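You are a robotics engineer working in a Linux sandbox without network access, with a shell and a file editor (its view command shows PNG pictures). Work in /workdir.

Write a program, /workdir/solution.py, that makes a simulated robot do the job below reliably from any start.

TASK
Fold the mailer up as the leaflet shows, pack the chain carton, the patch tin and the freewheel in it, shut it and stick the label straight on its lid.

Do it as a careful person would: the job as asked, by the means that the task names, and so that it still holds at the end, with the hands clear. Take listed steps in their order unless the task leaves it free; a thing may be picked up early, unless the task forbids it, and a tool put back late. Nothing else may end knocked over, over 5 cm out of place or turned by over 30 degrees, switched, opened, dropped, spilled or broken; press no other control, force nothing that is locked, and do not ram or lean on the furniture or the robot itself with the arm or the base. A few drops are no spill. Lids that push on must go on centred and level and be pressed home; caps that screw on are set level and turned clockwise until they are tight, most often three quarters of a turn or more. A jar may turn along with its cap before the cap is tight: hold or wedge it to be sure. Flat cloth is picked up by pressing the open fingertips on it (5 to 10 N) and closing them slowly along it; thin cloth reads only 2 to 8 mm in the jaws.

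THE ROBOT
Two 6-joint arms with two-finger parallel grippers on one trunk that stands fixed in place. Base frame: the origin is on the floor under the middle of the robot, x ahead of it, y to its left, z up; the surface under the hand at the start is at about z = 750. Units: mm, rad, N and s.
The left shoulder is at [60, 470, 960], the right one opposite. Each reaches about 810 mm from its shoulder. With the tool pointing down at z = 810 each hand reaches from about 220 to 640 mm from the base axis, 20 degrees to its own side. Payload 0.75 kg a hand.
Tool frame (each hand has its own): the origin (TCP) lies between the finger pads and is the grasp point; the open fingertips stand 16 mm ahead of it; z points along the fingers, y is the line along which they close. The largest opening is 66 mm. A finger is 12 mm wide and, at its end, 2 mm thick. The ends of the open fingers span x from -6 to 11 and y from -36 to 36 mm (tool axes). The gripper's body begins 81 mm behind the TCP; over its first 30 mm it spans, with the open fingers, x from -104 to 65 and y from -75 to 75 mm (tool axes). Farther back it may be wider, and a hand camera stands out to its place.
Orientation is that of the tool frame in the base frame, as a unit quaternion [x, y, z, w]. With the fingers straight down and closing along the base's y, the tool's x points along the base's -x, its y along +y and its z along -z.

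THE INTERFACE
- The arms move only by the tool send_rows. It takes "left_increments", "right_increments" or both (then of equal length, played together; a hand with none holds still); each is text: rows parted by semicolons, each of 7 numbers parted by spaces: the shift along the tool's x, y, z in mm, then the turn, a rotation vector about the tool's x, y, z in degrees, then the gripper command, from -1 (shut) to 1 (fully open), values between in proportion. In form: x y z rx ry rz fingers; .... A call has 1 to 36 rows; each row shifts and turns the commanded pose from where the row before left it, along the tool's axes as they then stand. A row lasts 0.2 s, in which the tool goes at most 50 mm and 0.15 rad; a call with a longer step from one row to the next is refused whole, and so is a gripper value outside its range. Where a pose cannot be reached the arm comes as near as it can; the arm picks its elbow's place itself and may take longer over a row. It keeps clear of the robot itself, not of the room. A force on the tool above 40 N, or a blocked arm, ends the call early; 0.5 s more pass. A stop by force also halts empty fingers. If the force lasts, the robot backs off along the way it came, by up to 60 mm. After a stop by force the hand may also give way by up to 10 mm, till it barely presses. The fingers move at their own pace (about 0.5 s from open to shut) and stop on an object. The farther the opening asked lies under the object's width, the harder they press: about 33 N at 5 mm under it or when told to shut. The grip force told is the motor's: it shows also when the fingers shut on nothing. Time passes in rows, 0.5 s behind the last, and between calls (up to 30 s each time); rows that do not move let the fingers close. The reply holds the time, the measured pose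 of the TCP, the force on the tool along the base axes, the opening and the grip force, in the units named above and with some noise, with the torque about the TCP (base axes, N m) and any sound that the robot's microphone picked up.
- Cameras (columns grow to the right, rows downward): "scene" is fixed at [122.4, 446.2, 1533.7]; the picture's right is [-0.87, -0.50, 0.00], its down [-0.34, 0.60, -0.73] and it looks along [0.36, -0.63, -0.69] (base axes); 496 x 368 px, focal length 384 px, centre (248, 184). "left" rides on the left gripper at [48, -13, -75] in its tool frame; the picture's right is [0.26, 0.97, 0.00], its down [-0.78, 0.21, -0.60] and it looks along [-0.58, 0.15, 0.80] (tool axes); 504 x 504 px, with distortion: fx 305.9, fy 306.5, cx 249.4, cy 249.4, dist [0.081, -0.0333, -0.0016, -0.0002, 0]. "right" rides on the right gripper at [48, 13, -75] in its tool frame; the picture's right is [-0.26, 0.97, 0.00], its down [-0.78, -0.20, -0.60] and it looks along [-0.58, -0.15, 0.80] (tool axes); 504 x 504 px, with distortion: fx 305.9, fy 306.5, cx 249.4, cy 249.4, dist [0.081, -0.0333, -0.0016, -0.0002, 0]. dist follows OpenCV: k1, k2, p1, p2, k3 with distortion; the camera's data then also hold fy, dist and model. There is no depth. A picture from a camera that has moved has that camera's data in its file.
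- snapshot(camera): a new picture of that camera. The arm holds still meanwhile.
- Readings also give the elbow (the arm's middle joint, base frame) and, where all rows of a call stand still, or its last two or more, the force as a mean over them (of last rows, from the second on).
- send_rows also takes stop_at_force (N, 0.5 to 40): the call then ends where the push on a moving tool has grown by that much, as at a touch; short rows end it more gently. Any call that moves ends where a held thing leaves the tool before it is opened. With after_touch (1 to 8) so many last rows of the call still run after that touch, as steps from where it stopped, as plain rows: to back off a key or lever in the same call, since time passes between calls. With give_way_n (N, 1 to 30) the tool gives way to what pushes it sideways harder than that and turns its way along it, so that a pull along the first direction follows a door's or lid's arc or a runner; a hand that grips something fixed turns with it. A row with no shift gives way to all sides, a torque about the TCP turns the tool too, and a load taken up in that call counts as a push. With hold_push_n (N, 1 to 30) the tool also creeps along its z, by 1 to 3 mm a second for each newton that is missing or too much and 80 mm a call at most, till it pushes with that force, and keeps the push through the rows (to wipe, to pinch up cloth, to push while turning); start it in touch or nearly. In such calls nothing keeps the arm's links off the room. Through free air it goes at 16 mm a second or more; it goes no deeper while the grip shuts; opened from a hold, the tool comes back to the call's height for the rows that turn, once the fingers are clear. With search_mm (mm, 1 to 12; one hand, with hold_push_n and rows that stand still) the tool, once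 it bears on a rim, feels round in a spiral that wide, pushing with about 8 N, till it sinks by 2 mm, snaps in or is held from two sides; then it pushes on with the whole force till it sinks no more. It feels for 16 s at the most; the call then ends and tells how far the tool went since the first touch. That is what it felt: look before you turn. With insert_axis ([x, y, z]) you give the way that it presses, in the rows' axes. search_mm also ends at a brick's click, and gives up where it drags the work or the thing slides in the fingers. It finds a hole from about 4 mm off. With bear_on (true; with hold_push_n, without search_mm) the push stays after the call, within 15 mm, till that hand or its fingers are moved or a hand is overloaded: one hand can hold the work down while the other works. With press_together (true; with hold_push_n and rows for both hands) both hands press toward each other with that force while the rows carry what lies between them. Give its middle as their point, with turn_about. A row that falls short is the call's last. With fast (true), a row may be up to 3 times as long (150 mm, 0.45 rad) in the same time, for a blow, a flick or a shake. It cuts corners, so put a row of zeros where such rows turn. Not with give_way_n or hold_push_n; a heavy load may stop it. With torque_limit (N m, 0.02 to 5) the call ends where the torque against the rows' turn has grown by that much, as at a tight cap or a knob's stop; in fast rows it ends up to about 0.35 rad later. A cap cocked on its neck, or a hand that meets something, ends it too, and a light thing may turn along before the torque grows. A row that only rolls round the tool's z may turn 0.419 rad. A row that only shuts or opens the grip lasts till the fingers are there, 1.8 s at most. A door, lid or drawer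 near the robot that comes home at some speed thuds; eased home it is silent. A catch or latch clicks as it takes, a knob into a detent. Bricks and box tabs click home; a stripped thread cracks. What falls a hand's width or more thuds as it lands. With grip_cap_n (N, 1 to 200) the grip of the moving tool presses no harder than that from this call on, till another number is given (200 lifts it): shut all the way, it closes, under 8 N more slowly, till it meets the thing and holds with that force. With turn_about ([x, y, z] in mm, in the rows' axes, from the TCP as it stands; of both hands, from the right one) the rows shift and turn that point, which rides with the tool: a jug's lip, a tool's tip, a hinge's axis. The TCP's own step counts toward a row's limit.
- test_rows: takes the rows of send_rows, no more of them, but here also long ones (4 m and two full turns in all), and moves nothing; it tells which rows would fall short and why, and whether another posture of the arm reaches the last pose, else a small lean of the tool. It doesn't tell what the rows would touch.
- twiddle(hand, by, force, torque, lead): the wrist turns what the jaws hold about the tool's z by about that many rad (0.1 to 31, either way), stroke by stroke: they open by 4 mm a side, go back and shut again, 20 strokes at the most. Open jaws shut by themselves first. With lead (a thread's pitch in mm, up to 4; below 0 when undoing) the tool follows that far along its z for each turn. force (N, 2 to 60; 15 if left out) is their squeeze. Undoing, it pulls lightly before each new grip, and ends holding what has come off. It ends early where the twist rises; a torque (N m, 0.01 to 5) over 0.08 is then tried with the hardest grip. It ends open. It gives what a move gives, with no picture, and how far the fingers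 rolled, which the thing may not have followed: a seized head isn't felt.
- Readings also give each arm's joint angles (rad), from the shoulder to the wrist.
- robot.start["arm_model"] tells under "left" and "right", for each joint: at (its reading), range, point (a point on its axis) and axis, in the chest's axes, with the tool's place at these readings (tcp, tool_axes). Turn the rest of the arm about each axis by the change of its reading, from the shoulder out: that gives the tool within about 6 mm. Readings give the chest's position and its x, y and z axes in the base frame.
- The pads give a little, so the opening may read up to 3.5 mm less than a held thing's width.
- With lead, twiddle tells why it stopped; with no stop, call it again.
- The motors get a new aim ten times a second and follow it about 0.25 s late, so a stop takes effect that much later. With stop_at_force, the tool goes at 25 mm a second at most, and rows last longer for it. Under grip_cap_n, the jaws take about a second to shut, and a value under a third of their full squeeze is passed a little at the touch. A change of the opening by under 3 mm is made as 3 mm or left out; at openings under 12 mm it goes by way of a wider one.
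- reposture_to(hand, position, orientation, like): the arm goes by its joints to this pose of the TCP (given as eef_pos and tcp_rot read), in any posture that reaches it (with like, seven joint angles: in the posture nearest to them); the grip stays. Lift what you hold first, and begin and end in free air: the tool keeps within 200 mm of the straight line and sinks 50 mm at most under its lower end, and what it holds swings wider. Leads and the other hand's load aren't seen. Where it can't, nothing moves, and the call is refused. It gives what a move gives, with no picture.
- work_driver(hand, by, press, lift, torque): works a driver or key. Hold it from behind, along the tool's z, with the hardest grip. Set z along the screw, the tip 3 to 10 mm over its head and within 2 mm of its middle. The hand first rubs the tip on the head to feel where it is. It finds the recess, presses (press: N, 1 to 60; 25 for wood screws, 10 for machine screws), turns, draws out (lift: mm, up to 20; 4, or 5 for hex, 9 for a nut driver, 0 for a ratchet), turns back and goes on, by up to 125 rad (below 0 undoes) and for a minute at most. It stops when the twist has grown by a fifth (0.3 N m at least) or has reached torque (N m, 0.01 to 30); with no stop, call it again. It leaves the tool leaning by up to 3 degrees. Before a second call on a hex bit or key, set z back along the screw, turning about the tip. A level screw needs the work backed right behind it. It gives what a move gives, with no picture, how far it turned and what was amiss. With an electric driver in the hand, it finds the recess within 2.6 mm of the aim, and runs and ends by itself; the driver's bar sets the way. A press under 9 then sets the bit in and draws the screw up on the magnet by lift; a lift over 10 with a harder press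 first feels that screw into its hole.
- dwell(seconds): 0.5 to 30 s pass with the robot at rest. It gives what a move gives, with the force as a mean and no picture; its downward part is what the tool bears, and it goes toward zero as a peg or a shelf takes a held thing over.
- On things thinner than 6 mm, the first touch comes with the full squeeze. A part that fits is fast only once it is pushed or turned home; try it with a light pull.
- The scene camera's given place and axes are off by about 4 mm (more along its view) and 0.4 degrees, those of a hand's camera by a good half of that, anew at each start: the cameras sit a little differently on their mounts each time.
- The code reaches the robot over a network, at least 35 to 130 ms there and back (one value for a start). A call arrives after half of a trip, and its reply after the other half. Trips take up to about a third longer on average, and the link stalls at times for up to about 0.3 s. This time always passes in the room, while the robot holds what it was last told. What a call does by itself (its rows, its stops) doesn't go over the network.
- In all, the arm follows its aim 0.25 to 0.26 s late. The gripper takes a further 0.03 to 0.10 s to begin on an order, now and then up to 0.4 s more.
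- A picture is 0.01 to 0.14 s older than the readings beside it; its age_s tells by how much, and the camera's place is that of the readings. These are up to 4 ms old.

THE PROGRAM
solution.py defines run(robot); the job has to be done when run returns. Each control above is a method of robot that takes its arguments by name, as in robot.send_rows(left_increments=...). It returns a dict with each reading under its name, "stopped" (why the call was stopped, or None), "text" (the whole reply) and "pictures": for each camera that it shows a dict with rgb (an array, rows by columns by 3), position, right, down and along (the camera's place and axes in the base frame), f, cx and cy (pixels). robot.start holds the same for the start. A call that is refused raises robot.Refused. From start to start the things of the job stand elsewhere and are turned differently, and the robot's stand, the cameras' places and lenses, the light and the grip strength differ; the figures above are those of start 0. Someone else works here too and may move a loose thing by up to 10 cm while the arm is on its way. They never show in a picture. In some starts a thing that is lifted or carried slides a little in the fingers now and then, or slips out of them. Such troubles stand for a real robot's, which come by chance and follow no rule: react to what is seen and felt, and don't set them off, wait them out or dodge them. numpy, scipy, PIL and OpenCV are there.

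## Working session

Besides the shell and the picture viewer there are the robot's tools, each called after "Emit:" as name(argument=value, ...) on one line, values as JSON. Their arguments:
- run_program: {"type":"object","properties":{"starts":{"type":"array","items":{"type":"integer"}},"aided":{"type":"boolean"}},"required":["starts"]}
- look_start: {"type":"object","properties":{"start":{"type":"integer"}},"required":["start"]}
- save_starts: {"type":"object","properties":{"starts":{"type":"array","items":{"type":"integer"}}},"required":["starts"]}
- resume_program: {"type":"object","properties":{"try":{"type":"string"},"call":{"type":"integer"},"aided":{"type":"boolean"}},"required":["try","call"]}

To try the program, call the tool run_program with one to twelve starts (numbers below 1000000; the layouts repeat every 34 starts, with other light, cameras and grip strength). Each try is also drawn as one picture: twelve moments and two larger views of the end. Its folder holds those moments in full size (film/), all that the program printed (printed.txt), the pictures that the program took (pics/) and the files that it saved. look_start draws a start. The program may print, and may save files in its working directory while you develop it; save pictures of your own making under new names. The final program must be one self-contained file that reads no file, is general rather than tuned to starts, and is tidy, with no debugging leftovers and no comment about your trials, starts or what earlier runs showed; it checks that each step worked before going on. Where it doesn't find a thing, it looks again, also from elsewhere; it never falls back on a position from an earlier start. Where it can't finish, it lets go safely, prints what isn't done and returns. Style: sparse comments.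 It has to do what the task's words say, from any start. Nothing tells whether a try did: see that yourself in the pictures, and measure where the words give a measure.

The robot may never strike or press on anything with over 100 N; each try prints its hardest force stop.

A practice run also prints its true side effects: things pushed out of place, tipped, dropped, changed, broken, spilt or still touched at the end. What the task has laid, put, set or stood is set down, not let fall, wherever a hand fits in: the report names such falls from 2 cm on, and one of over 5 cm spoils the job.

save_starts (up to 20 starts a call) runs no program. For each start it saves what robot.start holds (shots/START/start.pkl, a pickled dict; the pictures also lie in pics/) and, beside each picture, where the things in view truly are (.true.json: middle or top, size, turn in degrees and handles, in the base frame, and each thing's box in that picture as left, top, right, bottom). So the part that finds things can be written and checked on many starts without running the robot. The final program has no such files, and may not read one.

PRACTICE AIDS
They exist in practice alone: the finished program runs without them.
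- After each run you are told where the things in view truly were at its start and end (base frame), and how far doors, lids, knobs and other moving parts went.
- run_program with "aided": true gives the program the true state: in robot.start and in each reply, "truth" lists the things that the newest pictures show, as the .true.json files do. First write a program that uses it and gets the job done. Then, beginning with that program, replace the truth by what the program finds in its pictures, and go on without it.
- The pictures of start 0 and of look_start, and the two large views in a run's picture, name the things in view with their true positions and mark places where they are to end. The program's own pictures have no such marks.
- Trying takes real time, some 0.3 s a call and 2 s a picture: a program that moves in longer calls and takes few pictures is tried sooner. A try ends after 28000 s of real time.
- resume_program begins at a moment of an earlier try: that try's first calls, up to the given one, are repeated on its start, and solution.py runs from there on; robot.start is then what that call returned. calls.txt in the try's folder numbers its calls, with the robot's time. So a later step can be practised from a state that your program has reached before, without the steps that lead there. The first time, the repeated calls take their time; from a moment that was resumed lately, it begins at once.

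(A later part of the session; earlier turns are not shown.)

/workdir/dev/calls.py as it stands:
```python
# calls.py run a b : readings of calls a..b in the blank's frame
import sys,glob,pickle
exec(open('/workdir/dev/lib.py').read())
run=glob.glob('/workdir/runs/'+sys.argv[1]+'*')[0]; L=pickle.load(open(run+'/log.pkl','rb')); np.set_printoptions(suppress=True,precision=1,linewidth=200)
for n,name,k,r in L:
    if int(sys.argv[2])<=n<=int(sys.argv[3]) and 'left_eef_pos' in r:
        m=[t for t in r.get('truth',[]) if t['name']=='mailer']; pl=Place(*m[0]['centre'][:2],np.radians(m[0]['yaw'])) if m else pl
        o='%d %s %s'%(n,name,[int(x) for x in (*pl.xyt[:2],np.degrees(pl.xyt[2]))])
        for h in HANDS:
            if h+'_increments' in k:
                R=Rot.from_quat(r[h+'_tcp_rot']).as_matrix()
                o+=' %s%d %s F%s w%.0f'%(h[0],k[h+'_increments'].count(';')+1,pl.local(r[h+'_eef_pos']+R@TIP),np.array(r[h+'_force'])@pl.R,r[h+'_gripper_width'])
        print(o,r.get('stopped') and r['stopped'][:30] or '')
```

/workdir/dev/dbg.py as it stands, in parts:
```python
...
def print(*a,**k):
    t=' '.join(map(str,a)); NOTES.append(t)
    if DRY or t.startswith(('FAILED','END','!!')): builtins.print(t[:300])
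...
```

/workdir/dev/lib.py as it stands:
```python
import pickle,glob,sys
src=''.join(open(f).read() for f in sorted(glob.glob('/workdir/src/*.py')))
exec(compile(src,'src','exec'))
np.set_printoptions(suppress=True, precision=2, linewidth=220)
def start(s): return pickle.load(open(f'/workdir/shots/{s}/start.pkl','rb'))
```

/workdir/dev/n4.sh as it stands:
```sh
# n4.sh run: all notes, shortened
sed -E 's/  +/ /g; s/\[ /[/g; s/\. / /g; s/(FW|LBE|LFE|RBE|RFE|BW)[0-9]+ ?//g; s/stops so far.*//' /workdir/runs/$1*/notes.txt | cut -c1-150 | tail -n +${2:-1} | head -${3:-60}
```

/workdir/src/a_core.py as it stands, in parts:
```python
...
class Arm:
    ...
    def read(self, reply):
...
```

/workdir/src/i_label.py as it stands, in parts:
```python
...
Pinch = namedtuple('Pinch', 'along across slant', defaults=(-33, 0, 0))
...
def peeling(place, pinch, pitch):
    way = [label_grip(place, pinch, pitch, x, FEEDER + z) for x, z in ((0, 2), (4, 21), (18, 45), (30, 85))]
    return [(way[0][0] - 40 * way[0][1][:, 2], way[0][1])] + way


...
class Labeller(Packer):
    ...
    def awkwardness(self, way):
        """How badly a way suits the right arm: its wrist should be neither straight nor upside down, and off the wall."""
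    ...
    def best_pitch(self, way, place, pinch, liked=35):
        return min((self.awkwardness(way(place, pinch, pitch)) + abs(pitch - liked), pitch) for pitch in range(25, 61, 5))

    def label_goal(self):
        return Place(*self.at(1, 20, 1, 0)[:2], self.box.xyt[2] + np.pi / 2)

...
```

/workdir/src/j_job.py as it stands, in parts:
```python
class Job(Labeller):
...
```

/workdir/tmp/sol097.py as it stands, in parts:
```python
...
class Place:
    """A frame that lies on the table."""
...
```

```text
!! 455 shut (): the right hand cannot reach [ 258. -181.  955.]
!! 467 shut (): the right hand cannot reach [ 286. -142.  947.] [ 1.   0.   2.7 -3.   1.  -1. ]
!! 479 shut (): the right hand cannot reach [ 267. -169.  953.] [ 1.  -0.1  2.8 -3.   0.9 -1. ]
FAILED 479 the right hand cannot reach [ 267. -169.  953.] [ 1.  -0.1  2.8 -3.   0.9 -1. ] ['close', 'work', 'shut']
END 479 1270.6 [340 -46 751 y-112 t0] FW90 LFE90 LLW96 LWT94 L12 RIW88 RLW14 ROW90 RWT91 TF42

start 161: the program ran to its end; ended at 1319 s after 499 calls; force stops 0; side effects: none; picture: runs/111_start161/film.png
truly, at the start (base frame, mm): mailer middle [354.0, -143.0, 751.0], turned -83.0 degrees; chain carton middle [615.0, 101.0, 759.0], turned -46.0 degrees; mailer inside top [358.0, -143.0, 753.0], turned -83.0 degrees; patch tin middle [384.0, 142.0, 758.0], turned -111.0 degrees; freewheel middle [258.0, 150.0, 758.0], turned -17.0 degrees; label middle [488.0, -413.0, 825.0], turned -84.0 degrees; mailer right back ear middle [453.0, -247.0, 751.0], turned to 0.0 degrees (shut 90.0, open 0.0); mailer right outer wall middle [368.0, -267.0, 751.0], turned to -0.0 degrees (shut 90.0, open 0.0); mailer right wall top middle [372.0, -302.0, 751.0], turned to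 0.0 degrees (shut 90.0, open 0.0); mailer right inner wall middle [376.0, -336.0, 751.0], turned to 0.0 degrees (shut 90.0, open 0.0); mailer right lid wing middle [539.0, -228.0, 751.0], turned to 0.0 degrees (shut 90.0, open 0.0); label feeder middle [528.0, -409.0, 787.0], turned -84.0 degrees; mailer back wall middle [441.0, -133.0, 751.0], turned to -0.0 degrees (shut 90.0, open 0.0); mailer right front ear middle [281.0, -267.0, 751.0], turned to -0.0 degrees (shut 90.0, open 0.0); mailer lid middle [527.0, -123.0, 751.0], turned to -0.0 degrees (shut 90.0, open 0.0); mailer front wall middle [267.0, -153.0, 751.0], turned to 0.0 degrees (shut 90.0, open 0.0)
truly, at the end (base frame, mm): mailer middle [394.0, -27.0, 751.0], turned -88.0 degrees; label middle [398.0, -47.0, 814.0], turned -86.0 degrees; mailer right wall top middle [397.0, -118.0, 815.0], turned to 83.2 degrees (shut 90.0, open 0.0); mailer right outer wall middle [397.0, -121.0, 783.0], turned to 89.6 degrees (shut 90.0, open 0.0); mailer right inner wall middle [397.0, -114.0, 784.0], turned to 96.1 degrees (shut 90.0, open 0.0); mailer right lid wing middle [398.0, -110.0, 789.0], turned to 89.0 degrees (shut 90.0, open 0.0); mailer left wall top middle [390.0, 63.0, 814.0], turned to 93.4 degrees (shut 90.0, open 0.0); mailer left outer wall middle [390.0, 66.0, 783.0], turned to 89.6 degrees (shut 90.0, open 0.0); mailer left inner wall middle [390.0, 59.0, 783.0], turned to 85.9 degrees (shut 90.0, open 0.0); mailer left lid wing middle [392.0, 51.0, 789.0], turned to 97.5 degrees (shut 90.0, open 0.0); mailer lid middle [394.0, -27.0, 812.0], turned to 91.5 degrees (shut 90.0, open 0.0); label feeder middle [528.0, -409.0, 787.0], turned -84.0 degrees; mailer front wall middle [337.0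, -30.0, 783.0], turned to 89.4 degrees (shut 90.0, open 0.0); mailer tuck flap middle [340.0, -30.0, 782.0], turned to 88.1 degrees (shut 90.0, open 0.0); mailer back wall middle [449.0, -25.0, 783.0], turned to 90.9 degrees (shut 90.0, open 0.0); mailer leaflet middle [781.0, -186.0, 883.0], turned -88.0 degrees
truly, parts that move: mailer right back ear turns from 90 (shut) to 0 (open) degrees: 0 at the start, -0.1 to 172 on the way, 89.8 at the end; mailer right outer wall turns from 90 (shut) to 0 (open) degrees: -0 at the start, -0.1 to 91 on the way, 89.6 at the end; mailer right wall top turns from 90 (shut) to 0 (open) degrees: 0 at the start, -0.4 to 98.2 on the way, 83.2 at the end; mailer right inner wall turns from 90 (shut) to 0 (open) degrees: 0 at the start, 0 to 111.2 on the way, 96.1 at the end; mailer right lid wing turns from 90 (shut) to 0 (open) degrees: 0 at the start, -6.4 to 107.7 on the way, 89 at the end; mailer back wall turns from 90 (shut) to 0 (open) degrees: -0 at the start, -0.1 to 92.4 on the way, 90.9 at the end; mailer right front ear turns from 90 (shut) to 0 (open) degrees: -0 at the start, -55.6 to 153 on the way, 89.5 at the end; mailer lid turns from 90 (shut) to 0 (open) degrees: -0 at the start, -58.3 to 91.5 on the way, 91.5 at the end
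END 499 1318.7 [373 -32 751 y-89 t0] BW91 FW89 LIW86 LLW98 LOW90 LWT93 L92 RIW96 RLW89 ROW90 RWT83 TF88

start 162: the program ran to its end; ended at 1404 s after 519 calls; force stops 0; side effects: none; picture: runs/111_start162/film.png
truly, at the start (base frame, mm): mailer middle [243.0, -110.0, 751.0], turned -75.0 degrees; chain carton middle [473.0, 103.0, 759.0], turned -89.0 degrees; mailer inside top [247.0, -109.0, 753.0], turned -75.0 degrees; patch tin middle [556.0, 261.0, 758.0], turned 48.0 degrees; freewheel middle [275.0, 197.0, 758.0], turned -154.0 degrees; label middle [509.0, -356.0, 825.0], turned -112.0 degrees; mailer left lid wing middle [386.0, 36.0, 751.0], turned to 0.0 degrees (shut 90.0, open 0.0); mailer left back ear middle [298.0, 23.0, 751.0], turned to 0.0 degrees (shut 90.0, open 0.0); mailer right back ear middle [356.0, -199.0, 751.0], turned to 0.0 degrees (shut 90.0, open 0.0); mailer right outer wall middle [275.0, -231.0, 751.0], turned to -0.0 degrees (shut 90.0, open 0.0); mailer back wall middle [328.0, -88.0, 751.0], turned to -0.0 degrees (shut 90.0, open 0.0); mailer right wall top middle [283.0, -265.0, 751.0], turned to 0.0 degrees (shut 90.0, open 0.0); mailer left inner wall middle [194.0, 78.0, 751.0], turned to 0.0 degrees (shut 90.0, open 0.0); mailer left wall top middle [203.0, 45.0, 751.0], turned to 0.0 degrees (shut 90.0, open 0.0); mailer left outer wall middle [211.0, 11.0, 751.0], turned to -0.0 degrees (shut 90.0, open 0.0); mailer right lid wing middle [439.0, -168.0, 751.0], turned to 0.0 degrees (shut 90.0, open 0.0)
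truly, at the end (base frame, mm): label middle [389.0, -48.0, 814.0], turned -89.0 degrees; mailer right wall top middle [390.0, -119.0, 815.0], turned to 86.2 degrees (shut 90.0, open 0.0); mailer right outer wall middle [390.0, -122.0, 783.0], turned to 89.6 degrees (shut 90.0, open 0.0); mailer right lid wing middle [391.0, -111.0, 789.0], turned to 89.0 degrees (shut 90.0, open 0.0); mailer right inner wall middle [390.0, -115.0, 784.0], turned to 93.1 degrees (shut 90.0, open 0.0); mailer left wall top middle [385.0, 62.0, 815.0], turned to 82.6 degrees (shut 90.0, open 0.0); mailer left outer wall middle [385.0, 65.0, 783.0], turned to 89.6 degrees (shut 90.0, open 0.0); mailer left inner wall middle [385.0, 58.0, 784.0], turned to 96.7 degrees (shut 90.0, open 0.0); mailer lid middle [388.0, -28.0, 812.0], turned to 91.5 degrees (shut 90.0, open 0.0); label feeder middle [547.0, -371.0, 787.0], turned -113.0 degrees; mailer front wall middle [331.0, -30.0, 783.0], turned to 89.4 degrees (shut 90.0, open 0.0); mailer tuck flap middle [334.0, -30.0, 782.0], turned to 88.1 degrees (shut 90.0, open 0.0); mailer back wall middle [443.0, -27.0, 783.0], turned to 90.9 degrees (shut 90.0, open 0.0); mailer leaflet middle [745.0, -113.0, 883.0], turned -90.0 degrees
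truly, parts that move: mailer left lid wing turns from 90 (shut) to 0 (open) degrees: 0 at the start, -0.2 to 162.6 on the way, 97.1 at the end; mailer left back ear turns from 90 (shut) to 0 (open) degrees: 0 at the start, -0.1 to 172 on the way, 89.5 at the end; mailer right back ear turns from 90 (shut) to 0 (open) degrees: 0 at the start, -0.1 to 172 on the way, 89.5 at the end; mailer right outer wall turns from 90 (shut) to 0 (open) degrees: -0 at the start, -0.1 to 91 on the way, 89.6 at the end; mailer back wall turns from 90 (shut) to 0 (open) degrees: -0 at the start, -0.1 to 91.2 on the way, 90.9 at the end; mailer right wall top turns from 90 (shut) to 0 (open) degrees: 0 at the start, -0.6 to 98.2 on the way, 86.2 at the end; mailer left inner wall turns from 90 (shut) to 0 (open) degrees: 0 at the start, 0 to 109.8 on the way, 96.7 at the end; mailer left wall top turns from 90 (shut) to 0 (open) degrees: 0 at the start, -0.1 to 98.4 on the way, 82.6 at the end
!! 33 lay_out (): the freewheel is no longer where it was
END 519 1403.4 [388 -27 751 y-89 t0] BW91 FW89 LIW97 LOW90 LWT83 L92 RIW93 RLW89 ROW90 RWT86 TF88

start 166: the program ran to its end; ended at 1359 s after 513 calls; force stops 0; side effects: none; picture: runs/111_start166/film.png
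truly, at the start (base frame, mm): mailer middle [360.0, -77.0, 751.0], turned -104.0 degrees; chain carton middle [411.0, 224.0, 759.0], turned 29.0 degrees; mailer inside top [364.0, -78.0, 753.0], turned -104.0 degrees; patch tin middle [269.0, 327.0, 758.0], turned -152.0 degrees; freewheel middle [287.0, 192.0, 758.0], turned 59.0 degrees; label middle [482.0, -358.0, 825.0], turned -78.0 degrees; mailer right outer wall middle [331.0, -198.0, 751.0], turned to -0.0 degrees (shut 90.0, open 0.0); mailer front wall middle [275.0, -56.0, 751.0], turned to 0.0 degrees (shut 90.0, open 0.0); mailer right front ear middle [249.0, -168.0, 751.0], turned to -0.0 degrees (shut 90.0, open 0.0); mailer back wall middle [446.0, -98.0, 751.0], turned to -0.0 degrees (shut 90.0, open 0.0); mailer right wall top middle [323.0, -232.0, 751.0], turned to 0.0 degrees (shut 90.0, open 0.0); mailer right back ear middle [417.0, -209.0, 751.0], turned to 0.0 degrees (shut 90.0, open 0.0); mailer left inner wall middle [406.0, 112.0, 751.0], turned to 0.0 degrees (shut 90.0, open 0.0); mailer right inner wall middle [315.0, -266.0, 751.0], turned to 0.0 degrees (shut 90.0, open 0.0); mailer left wall top middle [397.0, 79.0, 751.0], turned to 0.0 degrees (shut 90.0, open 0.0); mailer left outer wall middle [389.0, 45.0, 751.0], turned to -0.0 degrees (shut 90.0, open 0.0)
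truly, at the end (base frame, mm): label middle [396.0, -37.0, 814.0], turned -88.0 degrees; mailer right wall top middle [393.0, -121.0, 815.0], turned to 84.5 degrees (shut 90.0, open 0.0); mailer right outer wall middle [394.0, -124.0, 783.0], turned to 89.6 degrees (shut 90.0, open 0.0); mailer right inner wall middle [393.0, -117.0, 784.0], turned to 94.8 degrees (shut 90.0, open 0.0); mailer right lid wing middle [395.0, -113.0, 789.0], turned to 89.0 degrees (shut 90.0, open 0.0); label feeder middle [522.0, -349.0, 787.0], turned -78.0 degrees; mailer left wall top middle [392.0, 60.0, 815.0], turned to 83.0 degrees (shut 90.0, open 0.0); mailer left outer wall middle [392.0, 63.0, 783.0], turned to 89.6 degrees (shut 90.0, open 0.0); mailer left inner wall middle [392.0, 56.0, 784.0], turned to 96.3 degrees (shut 90.0, open 0.0); mailer lid middle [393.0, -31.0, 812.0], turned to 91.5 degrees (shut 90.0, open 0.0); mailer front wall middle [336.0, -31.0, 783.0], turned to 89.4 degrees (shut 90.0, open 0.0); mailer tuck flap middle [339.0, -31.0, 782.0], turned to 88.1 degrees (shut 90.0, open 0.0); mailer back wall middle [449.0, -30.0, 783.0], turned to 90.9 degrees (shut 90.0, open 0.0)
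truly, parts that move: mailer right outer wall turns from 90 (shut) to 0 (open) degrees: -0 at the start, -0 to 91 on the way, 89.6 at the end; mailer front wall turns from 90 (shut) to 0 (open) degrees: 0 at the start, 0 to 154.1 on the way, 89.4 at the end; mailer right front ear turns from 90 (shut) to 0 (open) degrees: -0 at the start, -55.7 to 151.2 on the way, 89.5 at the end; mailer back wall turns from 90 (shut) to 0 (open) degrees: -0 at the start, -0.1 to 92.5 on the way, 90.9 at the end; mailer right wall top turns from 90 (shut) to 0 (open) degrees: 0 at the start, -1.3 to 98.1 on the way, 84.5 at the end; mailer right back ear turns from 90 (shut) to 0 (open) degrees: 0 at the start, -0.1 to 172 on the way, 89.5 at the end; mailer left inner wall turns from 90 (shut) to 0 (open) degrees: 0 at the start, 0 to 110.7 on the way, 96.3 at the end; mailer right inner wall turns from 90 (shut) to 0 (open) degrees: 0 at the start, -0.1 to 109.1 on the way, 94.8 at the end
END 513 1359.2 [393 -31 751 y-89 t0] BW91 FW89 LIW96 LOW90 LWT83 L92 RIW95 RLW89 ROW90 RWT84 TF88

start 167: the program ran to its end; ended at 1456 s after 546 calls; force stops 0; side effects: none; picture: runs/111_start167/film.png
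truly, at the start (base frame, mm): mailer middle [253.0, -145.0, 751.0], turned -99.0 degrees; chain carton middle [482.0, 60.0, 759.0], turned 132.0 degrees; mailer inside top [257.0, -145.0, 753.0], turned -99.0 degrees; patch tin middle [522.0, 202.0, 758.0], turned -163.0 degrees; freewheel middle [278.0, 139.0, 758.0], turned 103.0 degrees; label middle [443.0, -397.0, 825.0], turned -94.0 degrees; mailer right lid wing middle [409.0, -276.0, 751.0], turned to 0.0 degrees (shut 90.0, open 0.0); mailer lid middle [425.0, -172.0, 751.0], turned to -0.0 degrees (shut 90.0, open 0.0); mailer tuck flap middle [507.0, -186.0, 751.0], turned to -0.0 degrees (shut 90.0, open 0.0); mailer right back ear middle [320.0, -272.0, 751.0], turned to 0.0 degrees (shut 90.0, open 0.0); mailer back wall middle [340.0, -159.0, 751.0], turned to -0.0 degrees (shut 90.0, open 0.0); mailer left inner wall middle [284.0, 47.0, 751.0], turned to 0.0 degrees (shut 90.0, open 0.0); label feeder middle [484.0, -400.0, 787.0], turned -94.0 degrees; mailer left wall top middle [279.0, 13.0, 751.0], turned to 0.0 degrees (shut 90.0, open 0.0); mailer left lid wing middle [442.0, -69.0, 751.0], turned to 0.0 degrees (shut 90.0, open 0.0); mailer left outer wall middle [273.0, -21.0, 751.0], turned to -0.0 degrees (shut 90.0, open 0.0)
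truly, at the end (base frame, mm): label middle [396.0, -50.0, 814.0], turned -87.0 degrees; mailer right wall top middle [395.0, -120.0, 815.0], turned to 82.7 degrees (shut 90.0, open 0.0); mailer right outer wall middle [396.0, -123.0, 783.0], turned to 89.6 degrees (shut 90.0, open 0.0); mailer right lid wing middle [396.0, -112.0, 789.0], turned to 89.0 degrees (shut 90.0, open 0.0); mailer right inner wall middle [395.0, -116.0, 784.0], turned to 96.6 degrees (shut 90.0, open 0.0); mailer left wall top middle [385.0, 60.0, 815.0], turned to 89.2 degrees (shut 90.0, open 0.0); label feeder middle [485.0, -400.0, 787.0], turned -94.0 degrees; mailer left outer wall middle [385.0, 64.0, 783.0], turned to 89.6 degrees (shut 90.0, open 0.0); mailer left inner wall middle [385.0, 56.0, 784.0], turned to 90.2 degrees (shut 90.0, open 0.0); mailer left lid wing middle [387.0, 51.0, 789.0], turned to 93.6 degrees (shut 90.0, open 0.0); mailer lid middle [391.0, -30.0, 812.0], turned to 91.4 degrees (shut 90.0, open 0.0); mailer front wall middle [334.0, -33.0, 783.0], turned to 89.4 degrees (shut 90.0, open 0.0); mailer tuck flap middle [337.0, -33.0, 782.0], turned to 88.2 degrees (shut 90.0, open 0.0); mailer back wall middle [446.0, -27.0, 783.0], turned to 91.0 degrees (shut 90.0, open 0.0); mailer leaflet middle [715.0, -97.0, 883.0], turned -95.0 degrees
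truly, parts that move: mailer right lid wing turns from 90 (shut) to 0 (open) degrees: 0 at the start, 0 to 104.3 on the way, 89 at the end; mailer lid turns from 90 (shut) to 0 (open) degrees: -0 at the start, -30.5 to 91.5 on the way, 91.4 at the end; mailer tuck flap turns from 90 (shut) to 0 (open) degrees: -0 at the start, -1.4 to 126.2 on the way, 88.2 at the end; mailer right back ear turns from 90 (shut) to 0 (open) degrees: 0 at the start, -0.1 to 172 on the way, 89.6 at the end; mailer back wall turns from 90 (shut) to 0 (open) degrees: -0 at the start, -0.1 to 91.2 on the way, 91 at the end; mailer left inner wall turns from 90 (shut) to 0 (open) degrees: 0 at the start, -0.1 to 110.2 on the way, 90.2 at the end; mailer left wall top turns from 90 (shut) to 0 (open) degrees: 0 at the start, -0.1 to 99.3 on the way, 89.2 at the end; mailer left lid wing turns from 90 (shut) to 0 (open) degrees: 0 at the start, 0 to 162.7 on the way, 93.6 at the end
!! 39 lay_out (): the freewheel has slipped out
END 546 1456.2 [390 -29 751 y-87 t0] BW91 FW89 LIW90 LLW94 LOW90 LWT89 L91 RIW97 RLW89 ROW90 RWT83 TF88

start 176: the program ran to its end; ended at 1407 s after 547 calls; force stops 0; side effects: none; picture: runs/111_start176/film.png
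truly, at the start (base frame, mm): mailer middle [386.0, -155.0, 751.0], turned -93.0 degrees; chain carton middle [546.0, 124.0, 759.0], turned -148.0 degrees; mailer inside top [390.0, -155.0, 753.0], turned -93.0 degrees; patch tin middle [636.0, 250.0, 758.0], turned 63.0 degrees; freewheel middle [388.0, 163.0, 758.0], turned -174.0 degrees; label middle [401.0, -515.0, 825.0], turned -99.0 degrees; mailer right outer wall middle [379.0, -280.0, 751.0], turned to -0.0 degrees (shut 90.0, open 0.0); mailer front wall middle [298.0, -150.0, 751.0], turned to 0.0 degrees (shut 90.0, open 0.0); mailer right front ear middle [293.0, -265.0, 751.0], turned to -0.0 degrees (shut 90.0, open 0.0); mailer right wall top middle [377.0, -315.0, 751.0], turned to 0.0 degrees (shut 90.0, open 0.0); mailer back wall middle [474.0, -159.0, 751.0], turned to -0.0 degrees (shut 90.0, open 0.0); mailer right back ear middle [466.0, -274.0, 751.0], turned to 0.0 degrees (shut 90.0, open 0.0); mailer left inner wall middle [396.0, 39.0, 751.0], turned to 0.0 degrees (shut 90.0, open 0.0); mailer left wall top middle [394.0, 5.0, 751.0], turned to 0.0 degrees (shut 90.0, open 0.0); mailer right inner wall middle [376.0, -349.0, 751.0], turned to 0.0 degrees (shut 90.0, open 0.0); mailer left front ear middle [305.0, -36.0, 751.0], turned to -0.0 degrees (shut 90.0, open 0.0)
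truly, at the end (base frame, mm): mailer middle [387.0, -29.0, 751.0], turned -89.0 degrees; label middle [393.0, -52.0, 814.0], turned -88.0 degrees; mailer right wall top middle [389.0, -119.0, 815.0], turned to 89.7 degrees (shut 90.0, open 0.0); mailer right outer wall middle [390.0, -122.0, 783.0], turned to 89.6 degrees (shut 90.0, open 0.0); mailer right lid wing middle [390.0, -111.0, 789.0], turned to 88.8 degrees (shut 90.0, open 0.0); mailer right inner wall middle [389.0, -115.0, 784.0], turned to 89.9 degrees (shut 90.0, open 0.0); mailer left wall top middle [385.0, 62.0, 814.0], turned to 93.5 degrees (shut 90.0, open 0.0); mailer left outer wall middle [385.0, 65.0, 783.0], turned to 89.6 degrees (shut 90.0, open 0.0); mailer left inner wall middle [385.0, 58.0, 783.0], turned to 85.8 degrees (shut 90.0, open 0.0); mailer left lid wing middle [386.0, 51.0, 789.0], turned to 95.5 degrees (shut 90.0, open 0.0); mailer lid middle [388.0, -29.0, 812.0], turned to 91.5 degrees (shut 90.0, open 0.0); mailer front wall middle [330.0, -30.0, 783.0], turned to 89.4 degrees (shut 90.0, open 0.0); mailer tuck flap middle [333.0, -30.0, 782.0], turned to 88.1 degrees (shut 90.0, open 0.0); mailer back wall middle [443.0, -27.0, 783.0], turned to 90.9 degrees (shut 90.0, open 0.0); label feeder middle [442.0, -521.0, 787.0], turned -99.0 degrees
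truly, parts that move: mailer right outer wall turns from 90 (shut) to 0 (open) degrees: -0 at the start, -0 to 91 on the way, 89.6 at the end; mailer front wall turns from 90 (shut) to 0 (open) degrees: 0 at the start, -0.1 to 152.7 on the way, 89.4 at the end; mailer right front ear turns from 90 (shut) to 0 (open) degrees: -0 at the start, -50.9 to 151.5 on the way, 89.5 at the end; mailer right wall top turns from 90 (shut) to 0 (open) degrees: 0 at the start, -1.1 to 98.2 on the way, 89.7 at the end; mailer back wall turns from 90 (shut) to 0 (open) degrees: -0 at the start, -0.1 to 91.2 on the way, 90.9 at the end; mailer right back ear turns from 90 (shut) to 0 (open) degrees: 0 at the start, -0.1 to 172 on the way, 89.7 at the end; mailer left inner wall turns from 90 (shut) to 0 (open) degrees: 0 at the start, 0 to 110.4 on the way, 85.8 at the end; mailer left wall top turns from 90 (shut) to 0 (open) degrees: 0 at the start, 0 to 98.4 on the way, 93.5 at the end
!! 374 pack ('freewheel',): the freewheel has slipped out
END 547 1406.6 [366 -40 751 y-88 t0] BW91 FW89 LIW86 LLW96 LOW90 LWT94 L92 RIW90 RLW89 ROW90 RWT90 TF88

start 164: the program ran to its end; ended at 1283 s after 499 calls; force stops 0; side effects: spares label is still touched; picture: runs/111_start164/film.png
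truly, at the start (base frame, mm): mailer middle [322.0, -151.0, 751.0], turned -88.0 degrees; chain carton middle [511.0, 102.0, 759.0], turned -170.0 degrees; mailer inside top [326.0, -151.0, 753.0], turned -88.0 degrees; patch tin middle [308.0, 213.0, 758.0], turned 15.0 degrees; freewheel middle [404.0, 311.0, 758.0], turned -5.0 degrees; label middle [433.0, -515.0, 825.0], turned -71.0 degrees; mailer right outer wall middle [326.0, -276.0, 751.0], turned to -0.0 degrees (shut 90.0, open 0.0); mailer right back ear middle [412.0, -263.0, 751.0], turned to 0.0 degrees (shut 90.0, open 0.0); mailer right wall top middle [327.0, -310.0, 751.0], turned to 0.0 degrees (shut 90.0, open 0.0); mailer back wall middle [410.0, -148.0, 751.0], turned to -0.0 degrees (shut 90.0, open 0.0); mailer right front ear middle [239.0, -268.0, 751.0], turned to -0.0 degrees (shut 90.0, open 0.0); mailer right inner wall middle [328.0, -345.0, 751.0], turned to 0.0 degrees (shut 90.0, open 0.0); mailer front wall middle [234.0, -153.0, 751.0], turned to 0.0 degrees (shut 90.0, open 0.0); mailer right lid wing middle [500.0, -250.0, 751.0], turned to 0.0 degrees (shut 90.0, open 0.0); mailer lid middle [496.0, -145.0, 751.0], turned to -0.0 degrees (shut 90.0, open 0.0); mailer left back ear middle [405.0, -33.0, 751.0], turned to 0.0 degrees (shut 90.0, open 0.0)
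truly, at the end (base frame, mm): label middle [358.0, -22.0, 831.0], turned -87.0 degrees; mailer lid middle [386.0, -26.0, 812.0], turned to 91.5 degrees (shut 90.0, open 0.0); mailer front wall middle [328.0, -28.0, 783.0], turned to 89.4 degrees (shut 90.0, open 0.0); mailer tuck flap middle [331.0, -28.0, 782.0], turned to 88.1 degrees (shut 90.0, open 0.0); mailer left wall top middle [382.0, 64.0, 815.0], turned to 86.4 degrees (shut 90.0, open 0.0); mailer left lid wing middle [383.0, 53.0, 789.0], turned to 98.4 degrees (shut 90.0, open 0.0); mailer right wall top middle [389.0, -116.0, 815.0], turned to 89.4 degrees (shut 90.0, open 0.0); mailer left inner wall middle [382.0, 61.0, 784.0], turned to 92.9 degrees (shut 90.0, open 0.0); mailer left outer wall middle [382.0, 68.0, 783.0], turned to 89.6 degrees (shut 90.0, open 0.0); mailer right lid wing middle [389.0, -108.0, 789.0], turned to 87.9 degrees (shut 90.0, open 0.0); mailer right inner wall middle [388.0, -113.0, 784.0], turned to 91.0 degrees (shut 90.0, open 0.0); mailer back wall middle [441.0, -24.0, 783.0], turned to 90.9 degrees (shut 90.0, open 0.0); mailer right outer wall middle [389.0, -119.0, 783.0], turned to 89.6 degrees (shut 90.0, open 0.0)
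truly, parts that move: mailer right outer wall turns from 90 (shut) to 0 (open) degrees: -0 at the start, -0.1 to 91 on the way, 89.6 at the end; mailer right back ear turns from 90 (shut) to 0 (open) degrees: 0 at the start, -0.1 to 172 on the way, 89.5 at the end; mailer right wall top turns from 90 (shut) to 0 (open) degrees: 0 at the start, -1.1 to 98.6 on the way, 89.4 at the end; mailer back wall turns from 90 (shut) to 0 (open) degrees: -0 at the start, -0.1 to 91.2 on the way, 90.9 at the end; mailer right front ear turns from 90 (shut) to 0 (open) degrees: -0 at the start, -58.3 to 153.9 on the way, 89.5 at the end; mailer right inner wall turns from 90 (shut) to 0 (open) degrees: 0 at the start, 0 to 105.3 on the way, 91 at the end; mailer front wall turns from 90 (shut) to 0 (open) degrees: 0 at the start, 0 to 154.9 on the way, 89.4 at the end; mailer right lid wing turns from 90 (shut) to 0 (open) degrees: 0 at the start, -8.2 to 101.2 on the way, 87.9 at the end
!! 493 stick_label (): the right hand cannot reach [365. -47. 834.] [ 1.3  1.2  0.8 -1.1  1.9 -2.9]
!! 495 stick_label (): the right hand cannot rise
!! 497 stick_label (): the right hand cannot rise
!! 499 stick_label (): the right hand cannot rise
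FAILED 499 the right hand cannot rise ['label', 'work', 'back_off']
END 499 1282.6 [385 -26 751 y-88 t0] BW91 FW89 LIW93 LLW98 LOW90 LWT86 L92 RIW91 ROW90 RWT89 TF88
```

```bash
cd /workdir; sh dev/n4.sh 111_start160 1 600 | grep -B14 -A9 '!! 444' | sed -E 's/(LIW|LOW|LWT|RIW|ROW|RWT)[0-9]+ ?//g'; python dev/calls.py 111_start160 420 446 2>&1 | cut -c1-150; sh dev/n4.sh 111_start164 1 600 | tail -12 | sed -E 's/(LIW|LOW|LWT|RIW|ROW|RWT)[0-9]+ ?//g'
```

```text
395 over l [-1.8 -1.5 85.9] e[-1.8 0.5 -3.1] F[-13 -10 -3] w52 [353 -35 751 y-94 t0] L-30 
402 down 0 l [0.2 -2.9 23.4] e[0.2 -0.9 -0.2] F[-2 -1 6] w52 [353 -35 751 y-94 t0] 
408 == t1083 v2 s0.23 err [-0.5 -1.5 -0.8] LT-7 | [352 -35 751 y-94 t0] L-30 
411 pinch r [66.6 132.5 190.7] e[0.6 1.6 2.6] F[6 -7 2] w2 [352 -34 751 y-94 t0] L-30 
412 guide r [66.7 13.4 193 ] e[0.7 1.7 1.7] F[1 1 5] w2 [353 -34 751 y-93 t0] L8 TF48 
415 == t1100 v1 s0.16 err [1.5 0 0.3] | [353 -34 751 y-93 t0] L8 TF48 
417 wing l [-62.2 45.7 125.4] e[-1.6 1.2 0.6] F[-6 -9 4] w62 [353 -33 751 y-93 t0] LLW126 L9 TF48 
418 wing l [-47 41.5 128.1] e[-2 0.3 -2.2] F[-5 -4 -3] w16 [356 -34 751 y-94 t0] LLW159 L9 TF48 
425 == t1134 v1 s0.20 err [-0.5 0.5 0.5] | [356 -34 751 y-94 t0] LLW96 L9 TF48 
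428 pinch l [-70.8 13.4 189.8] e[-4.8 3.6 -1.3] F[-14 -8 5] w2 [358 -35 752 y-94 t0] LLW96 L10 TF48 
433 == t1151 v1 s0.29 err [-1 -1 0.3] LT-7 LI+8 | [361 -39 752 y-95 t0] LLW96 L13 TF44 
435 wing r [81.2 40.5 119.2] e[4.2 8 0.7] F[8 -2 5] w62 [348 -37 751 y-110 t0] LLW96 L16 RLW19 TF39 
436 wings in r [78.8 24.9 102 ] e[1.8 9.3 8.1] F[2 5 8] w62 [350 -41 755 y-112 t2] LLW96 L41 RLW8 TF71 
444 == t1176 v2 s0.03 err [20 7 17.3] FLAP+6 LT-7 LW-7 RI+5 RW+78 | [340 -47 751 y-112 t0] LLW96 L39 RLW10 TF73 
!! 444 shut (): the mailer is not to be seen
455 == t1198 v4 s0.25 err [0 -2 -0.3] LT-7 RI+5 | [340 -46 751 y-112 t0] LLW96 L12 RLW14 TF42 
!! 455 shut (): the right hand cannot reach [258 -181 955.]
466 == t1225 v4 s0.25 err [-0.5 -1.5 -0.8] LT-7 RI+5 | [340 -46 751 y-112 t0] LLW96 L12 RLW14 TF42 
!! 467 shut (): the right hand cannot reach [286 -142 947.] [1 0 2.7 -3 1 -1 ]
478 == t1258 v4 s0.25 err [-0.5 -2.5 -0.5] LT-7 RI+5 | [340 -46 751 y-112 t0] LLW96 L12 RLW14 TF42 
!! 479 shut (): the right hand cannot reach [267 -169 953.] [1 -0.1 2.8 -3 0.9 -1 ]
FAILED 479 the right hand cannot reach [267 -169 953.] [1 -0.1 2.8 -3 0.9 -1 ] ['close', 'work', 'shut']
END 479 1270.6 [340 -46 751 y-112 t0] LLW96 L12 RLW14 TF42
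420 send_rows [356, -34, -94] l5 [-79.8  27.2 124.3] F[ 5.   7.8 -6.5] w62 
421 send_rows [356, -34, -94] l6 [-103.7   25.7  124. ] F[ 4.4  7.3 -6.2] w62 
422 send_rows [356, -34, -94] l3 [-169.    26.9  126.1] F[ 2.4  7.1 -7.5] w62 
423 send_rows [356, -34, -94] l15 [-289.3  -28.6  162.4] F[ 0.6 -1.7 -5.1] w66 
426 send_rows [356, -34, -94] l16 [-152.9    0.3  190.6] F[-0.7  3.   3.3] w24 
427 send_rows [356, -33, -94] l4 [-87.5  -1.3 188.4] F[-5.  -6.   3.8] w24 
428 send_rows [358, -35, -94] l8 [-69.4   2.3 189.4] F[-14.4  -7.9   5.2] w2 
429 send_rows [360, -38, -95] r6 [ 86.2 -13.6 187.6] F[-5.7  4.6 -6.1] w24 
430 send_rows [360, -39, -95] r3 [147.3 -28.8 197.7] F[-3.9  4.9 -5.2] w24 
431 send_rows [361, -39, -95] r19 [216.3   5.9 163.9] F[ 2.4 -8.9 -1.5] w66 
434 send_rows [361, -39, -95] r12 [172.   81.9 141.9] F[0.3 0.1 3.6] w62 
435 send_rows [348, -37, -110] r29 [ 67.3  63.1 110.6] F[ 8.1 -0.1  4.6] w62 
436 send_rows [350, -41, -112] l16 [-61.4 -54.3 139.8] F[-5.8  1.5  3.3] w2 r16 [64.9 45.3 93.3] F[0.4 5.1 8.3] w62 
437 send_rows [341, -46, -112] r6 [80.  51.5 91.8] F[-5.6  3.5 -7.4] w62 
438 send_rows [341, -46, -112] r3 [137.7  71.4 113.8] F[-4.7  3.9 -7.6] w62 
439 send_rows [341, -47, -112] r13 [189.6  85.9 162.8] F[-0.1 -0.7 -6.1] w66 
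441 send_rows [341, -47, -112] r7 [140.9 -19.5 268.1] F[-6.5  5.1  1.1] w66 
443 send_rows [340, -47, -112] r7 [190.6  84.8 163.8] F[ 3.7 -5.3  0.4] w66 
445 send_rows [340, -47, -112] r8 [211.3 116.  199.4] F[ 0.7 -2.1 -4.3] w66 
446 send_rows [340, -46, -112] l8 [-123.2  -68.   125.3] F[ 2.2  7.  -7.6] w20 
476 centred r [226.3 -47.3 169.5] e[1.6 -2.6 8.5] F[0 -1 1] w66 [385 -26 751 y-88 t0] LLW98 L92 RLW88 TF88 
479 grip (np.float64(66.73859856615819), Pinch(along=-33, across=0, slant=-40), 35) r [393.6 40.2 316.8] e[-0 -0.6 -1.7] F[-1 8 3] w66 [385 -26 751 y-
482 close 1.43 [-3.1 2.1 -1 ] r [478.2 -34 90.9] e[-3.5 0.1 -3.7] F[2 -4 5] w30 [385 -26 751 y-88 t0] LLW98 L92 
484 pinch r [501.5 -0.5 83.7] e[2 2.4 6.7] F[1 -12 14] w0 [385 -26 751 y-88 t0] LLW98 L92 
488 == t1254 v1 s0.21 err [0.5 0.6 0.2] LW-9 | [385 -26 751 y-88 t0] LLW98 L92 
491 held 1.88 4 r [19.5 -32.3 146.2] e[-0.5 -0.3 -3.8] F[11 -3 2] w0 [385 -26 751 y-88 t0] LLW98 L92 TF88 
!! 493 stick_label (): the right hand cannot reach [365 -47 834.] [1.3 1.2 0.8 -1.1 1.9 -2.9]
!! 495 stick_label (): the right hand cannot rise
!! 497 stick_label (): the right hand cannot rise
!! 499 stick_label (): the right hand cannot rise
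FAILED 499 the right hand cannot rise ['label', 'work', 'back_off']
END 499 1282.6 [385 -26 751 y-88 t0] LLW98 L92 TF88
```

```bash
cd /workdir; cat > tmp/t.py <<'E'
exec(open('/workdir/dev/lib.py').read())
class R_: start=start(19)
b=Job(R_()); b.wall=-650; arm=b.arms['right']; print(arm.limits.T)
for x,y,yaw in ((386,-12,-105),(386,-12,-90),(386,-12,-80),(386,-12,-70),(386,-40,-80)):
  b.box=Place(x,y,np.radians(yaw)); print(x,y,yaw)
  for way in (laying,showing):
    print('   ',' '.join('%d:%.0f/%d'%(sl,*b.best_pitch(way,b.label_goal(),Pinch(slant=sl))) for sl in range(-60,51,10)))
E
python tmp/t.py; for r in runs/111_* runs/110_*; do grep -A1 -E " pinch l | wings in " $r/notes.txt | grep -E "pinch l|wings in" | tail -2 | sed -E 's/.*(e\[[^]]*\]) (F\[[^]]*\]) w[0-9]+ (\[[^]]*\]).*/\1 \3/' | tr -s ' ' | tr '\n' ' '; grep -h " grip (" $r/notes.txt | sed -E 's/.*float64\(([0-9]+).*slant=(-?[0-9]+)\), ([0-9]+).*/\1 \2 \3/' | head -1; done
```

```text
[[-3.05 -1.82  0.03 -3.05 -1.83 -3.05]
 [ 3.05  1.22  3.11  3.05  2.2   3.05]]
386 -12 -105
    -60:inf/25 -50:inf/25 -40:inf/25 -30:inf/25 -20:11/30 -10:0/35 0:0/35 10:0/35 20:0/35 30:0/35 40:5/40 50:35/40
    -60:inf/25 -50:inf/25 -40:inf/25 -30:inf/25 -20:20/35 -10:7/30 0:0/35 10:0/35 20:0/35 30:0/35 40:0/35 50:12/35
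386 -12 -90
    -60:inf/25 -50:inf/25 -40:inf/25 -30:13/25 -20:5/30 -10:0/35 0:0/35 10:0/35 20:0/35 30:0/35 40:45/35 50:66/60
    -60:inf/25 -50:inf/25 -40:22/45 -30:22/25 -20:11/25 -10:5/30 0:0/35 10:0/35 20:0/35 30:0/35 40:30/35 50:42/60
386 -12 -80
    -60:inf/25 -50:inf/25 -40:23/30 -30:12/30 -20:5/30 -10:0/35 0:0/35 10:0/35 20:0/35 30:38/35 40:44/60 50:21/55
    -60:inf/25 -50:13/45 -40:23/55 -30:16/25 -20:10/25 -10:5/30 0:0/35 10:0/35 20:0/35 30:29/30 40:42/50 50:15/50
386 -12 -70
    -60:inf/25 -50:34/50 -40:31/60 -30:8/30 -20:5/30 -10:0/35 0:0/35 10:0/35 20:33/35 30:47/60 40:19/50 50:7/40
    -60:10/45 -50:19/50 -40:20/25 -30:12/25 -20:10/30 -10:5/30 0:0/35 10:0/35 20:19/35 30:35/60 40:12/40 50:0/35
386 -40 -80
    -60:inf/25 -50:25/30 -40:14/30 -30:5/30 -20:3/35 -10:0/35 0:0/35 10:0/35 20:0/35 30:50/35 40:39/60 50:20/55
    -60:inf/25 -50:22/55 -40:18/25 -30:10/25 -20:6/30 -10:4/35 0:0/35 10:0/35 20:0/35 30:40/30 40:37/50 50:12/45
e[ 0.8 -0.4 1.4] [362 -41 752 y-88 t0] e[ 0.6 -0.3 -0.6] [364 -41 751 y-89 t0] 3 0 35
e[-0. 1.3 -0.1] [358 -28 752 y-85 t0] e[ 1.5 0.3 -1.8] [362 -28 751 y-86 t0] 0 10 35
e[ 1.3 0.7 -0. ] [354 -20 751 y-88 t0] e[ 1.2 -0.7 -1.8] [357 -19 751 y-88 t0] 3 0 35
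e[0.1 1. 0.2] [355 -21 752 y-87 t0] e[ 1.2 -0.9 -2.4] [359 -19 751 y-88 t0] 42 -30 40
e[1.4 0.5 0.9] [357 -28 751 y-90 t0] e[ 1.6 -1.9 -1.9] [360 -27 751 y-91 t0] 14 0 35
e[-4.8 3.6 -1.3] [358 -35 752 y-94 t0] e[1.8 9.3 8.1] [350 -41 755 y-112 t2] e[0.4 1. 1.7] [369 -31 751 y-88 t0] e[ 0.3 0.2 -1.8] [372 -31 751 y-89 t0] 3 20 35
e[ 0.1 0.4 -1.7] [340 -29 752 y-88 t0] e[ 1. 0.9 -2. ] [343 -28 751 y-88 t0] 0 10 35
e[-3.6 3.8 0.5] [343 -31 751 y-90 t0] e[ 0.6 -0.4 -1. ] [347 -35 751 y-92 t0] 66 -40 35
e[-2.2 3.1 -0.6] [359 -21 751 y-89 t0] e[ 0.2 0.3 -1.4] [364 -22 751 y-91 t0] 3 20 35
e[-2.7 4.2 1. ] [352 -22 752 y-90 t0] e[ 1. 1.5 -0.7] [355 -26 751 y-92 t0] 6 0 35
e[-4.6 5.4 0.3] [364 -35 751 y-86 t0] e[ 1.9 1.3 -1.6] [368 -40 751 y-88 t0] 19 -10 35
e[-2.5 2. 1.2] [355 -32 752 y-90 t0] e[ 1.4 0.1 -1.6] [359 -34 751 y-92 t0] 0 10 35
e[-0.3 0.8 0.2] [353 -24 751 y-86 t0] e[ 0.4 -1.5 -1.9] [358 -23 751 y-87 t0] 3 0 35
e[-0.1 2.4 0.5] [349 -23 752 y-88 t0] e[ 1.4 -1.6 -1.8] [354 -22 751 y-90 t0] 37 -30 40
e[1. 1.5 1. ] [355 -18 752 y-90 t0] e[1.2 0.5 0.3] [356 -15 751 y-91 t0] 13 0 35
e[-2.3 2.9 -0.9] [365 -23 752 y-92 t0] e[ 1.7 0.9 -2.7] [370 -26 751 y-93 t0] 28 -30 35
e[1.5 0.6 0.5] [361 -23 752 y-90 t0] e[ 1.4 -1.3 -1. ] [364 -23 751 y-90 t0] 3 20 35
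e[0.1 0.7 0.2] [349 -26 751 y-88 t0] e[ 2.1 -0.5 -0.8] [351 -26 751 y-89 t0] 0 10 35
e[-4.2 4.8 0.5] [354 -22 752 y-89 t0] e[ 1.8 1.4 -1.5] [360 -26 751 y-92 t0] 11 -10 35
e[-1.7 2.7 0.4] [343 -31 751 y-88 t0] e[ 1.9 -0.7 -1.3] [347 -34 751 y-89 t0] e[ 0.4 1.2 -0.2] [348 -22 751 y-88 t0] e[ 1.2 0.6 -0.2] [352 -20 751 y-88 t0] 27 -30 35
e[-3.6 3.3 0.6] [369 -22 752 y-89 t0] e[ 1.7 1. -1.6] [375 -26 751 y-91 t0] 38 -30 40
```

```bash
cd /workdir; grep -n "Place(38" src/j_job.py; grep -h -B1 centred runs/111_start15[567]/notes.txt | sed -E 's/  +/ /g; s/(FW|LBE|LFE|RBE|RFE|BW|LIW|LLW|LOW|LWT|RIW|RLW|RWT|ROW)[0-9]+ ?//g' | cut -c1-120; grep -h "^cal" runs/111_*/notes.txt | cut -c1-30 | tr '\n' ' '; grep -h room runs/111_*/notes.txt | cut -c1-46; cat > tmp/t.py <<'E'
exec(open('/workdir/dev/lib.py').read())
class R_: start=start(19)
b=Job(R_()); arm=b.arms['right']
for wall,(x,y,yaw) in ((-640,(433,-515,-71)),(-660,(433,-515,-71)),(-640,(428,-480,-72))):
    b.wall=wall; pl=Place(x,y,np.radians(yaw+90)); print(wall,x,y)
    for sl in range(-50,1,10): print('   ',sl,[round(float(b.awkwardness(peeling(pl,Pinch(slant=sl),p))),0) for p in range(25,76,5)])
E
python tmp/t.py
```

```text
163:        self.spot = Place(386, -12, -np.pi / 2)
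445 == t1175 v2 s0.25 err [ 0.5 -0.3 0.1] LW-9 | [384 -28 751 y-89 t0] L92 TF88 
445 centred r [224.4 -37.1 175.2] e[ 0.7 -0.4 8.1] F[0 3 0] w66 [384 -28 751 y-89 t0] L92 TF88 
--
471 == t1199 v2 s0.28 err [0.9 0.6 0.8] LW-8 | [387 -28 751 y-89 t0] L92 TF88 
471 centred r [226.6 -46.6 170.2] e[ 1.6 -0.5 7. ] F[-1 5 0] w66 [387 -28 751 y-89 t0] L92 TF88 
--
283 == t798 v2 s0.24 err [ 2.2 -0.3 0. ] | [345 -23 751 y-89 t0] 
283 centred r [231.4 -2. 170.7] e[-0. 0. 5.6] F[0 2 1] w66 [345 -23 751 y-89 t0] 
--
484 == t1239 v2 s0.24 err [ 1.7 -0.8 -0.2] | [390 -27 751 y-88 t0] L92 TF88 
484 centred r [227.6 -50.6 172.9] e[ 1.8 -1.2 7.8] F[-1 4 0] w66 [390 -27 751 y-88 t0] L92 TF88 
cal [ 3.5  3.5 -0.4] [1.6 1.2  cal [ 4.   4.3 -0.3] [2.3 1.3  cal [ 5.4  2.7 -0.1] [0.6 0.7  cal [2.6 4.4 0.2] [1.2 2.9 1.7 cal [ 1.5 -0.1 -0.6] [1.1 0.7  cal [ 1.8 -0.2 -0.5] [1.3 3.5  cal [ 8.7  2.5 -0.2] [0.9 1.2  cal [ 8.4  3.6 -0.6] [2.9 2.5  cal [ 7.6  2.2 -0. ] [0.8 4.6  cal [5.7 3.  0.3] [1.  3.1 1.2 cal [-3.7 -2.4 -1. ] [0.9 1.9  cal [-2.1 -2.5 -0.3] [0.5 1.2  cal [-4.3 -2.3 -0.7] [0.6 1.9  cal [-5.8 -2.3 -0.7] [1.1 3.4  cal [7.1 3.3 0.1] [1.2 0.7 1.  cal [ 3.9  2.1 -0.2] [1.8 1.6  cal [ 7.8  1.6 -0.2] [1.1 4.2  cal [ 8.   0.9 -0.2] [1.4 1.3  cal [-2.1  0.4  0.7] [1.7 0.7  cal [-4.4  0.   0.6] [0.8 1.1  cal [ 2.6 -0.8 -0. ] [0.6 2.4  cal [0.7 0.8 0.6] [1.6 1.2 1.3 cal [5.1 2.1 0.6] [1.1 5.1 2.3 cal [3.1 1.6 1. ] [0.6 1.2 0.8 29 room 718 395 -635 spot [348. -25. 750.] l [
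29 room 655 347 -686 spot [348. -25. 750.] l [
29 room 676 341 -692 spot [348. -25. 750.] l [
29 room 676 395 -641 spot [348. -25. 750.] l [
29 room 679 344 -689 spot [348. -25. 750.] l [
29 room 688 389 -644 spot [348. -25. 750.] l [
50 room 688 398 -644 spot [348. -25. 750.] l [
31 room 682 341 -695 spot [348. -25. 750.] l [
29 room 658 395 -641 spot [348. -25. 750.] l [
50 room 658 398 -641 spot [348. -25. 750.] l [
29 room 685 392 -641 spot [348. -25. 750.] l [
31 room 694 392 -641 spot [348. -25. 750.] l [
31 room 625 344 -692 spot [327. -25. 750.] l [
58 room 625 344 -689 spot [327. -25. 750.] l [
29 room 718 395 -638 spot [348. -25. 750.] l [
-640 433 -515
    -50 [0.0, 0.0, 0.0, 0.0, 10.0, inf, inf, 528.0, inf, 15.0, 0.0]
    -40 [15.0, 11.0, 4.0, 0.0, 14.0, inf, 507.0, inf, 13.0, 0.0, 0.0]
    -30 [88.0, 79.0, 67.0, 57.0, 53.0, 497.0, 499.0, 16.0, 0.0, 0.0, 0.0]
    -20 [inf, inf, inf, inf, inf, inf, 465.0, 63.0, 44.0, 24.0, 12.0]
    -10 [inf, inf, inf, inf, inf, inf, inf, inf, inf, inf, inf]
    0 [inf, inf, inf, inf, inf, inf, inf, inf, inf, inf, inf]
-660 433 -515
    -50 [0.0, 0.0, 0.0, 0.0, 10.0, inf, inf, 528.0, inf, 15.0, 0.0]
    -40 [15.0, 11.0, 4.0, 0.0, 14.0, inf, 507.0, inf, 13.0, 0.0, 0.0]
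    -30 [66.0, 60.0, 52.0, 46.0, 46.0, 496.0, 499.0, 16.0, 0.0, 0.0, 0.0]
    -20 [83.0, 81.0, 89.0, 106.0, 637.0, inf, 425.0, 30.0, 17.0, 4.0, 0.0]
    -10 [inf, inf, inf, inf, inf, inf, inf, 53.0, 39.0, 22.0, 15.0]
    0 [inf, inf, inf, inf, inf, inf, inf, inf, inf, inf, inf]
-640 428 -480
    -50 [0.0, 0.0, 0.0, 0.0, 12.0, inf, inf, 534.0, inf, 15.0, 0.0]
    -40 [0.0, 0.0, 0.0, 0.0, 17.0, inf, 516.0, inf, 15.0, 0.0, 0.0]
    -30 [30.0, 26.0, 17.0, 4.0, inf, 500.0, inf, 15.0, 0.0, 0.0, 0.0]
    -20 [inf, inf, inf, 86.0, inf, 450.0, inf, 18.0, 8.0, 0.0, 0.0]
    -10 [inf, inf, 74.0, 77.0, 101.0, 128.0, 50.0, 26.0, 12.0, 0.0, 0.0]
    0 [inf, inf, inf, inf, inf, inf, inf, inf, inf, inf, 34.0]
```

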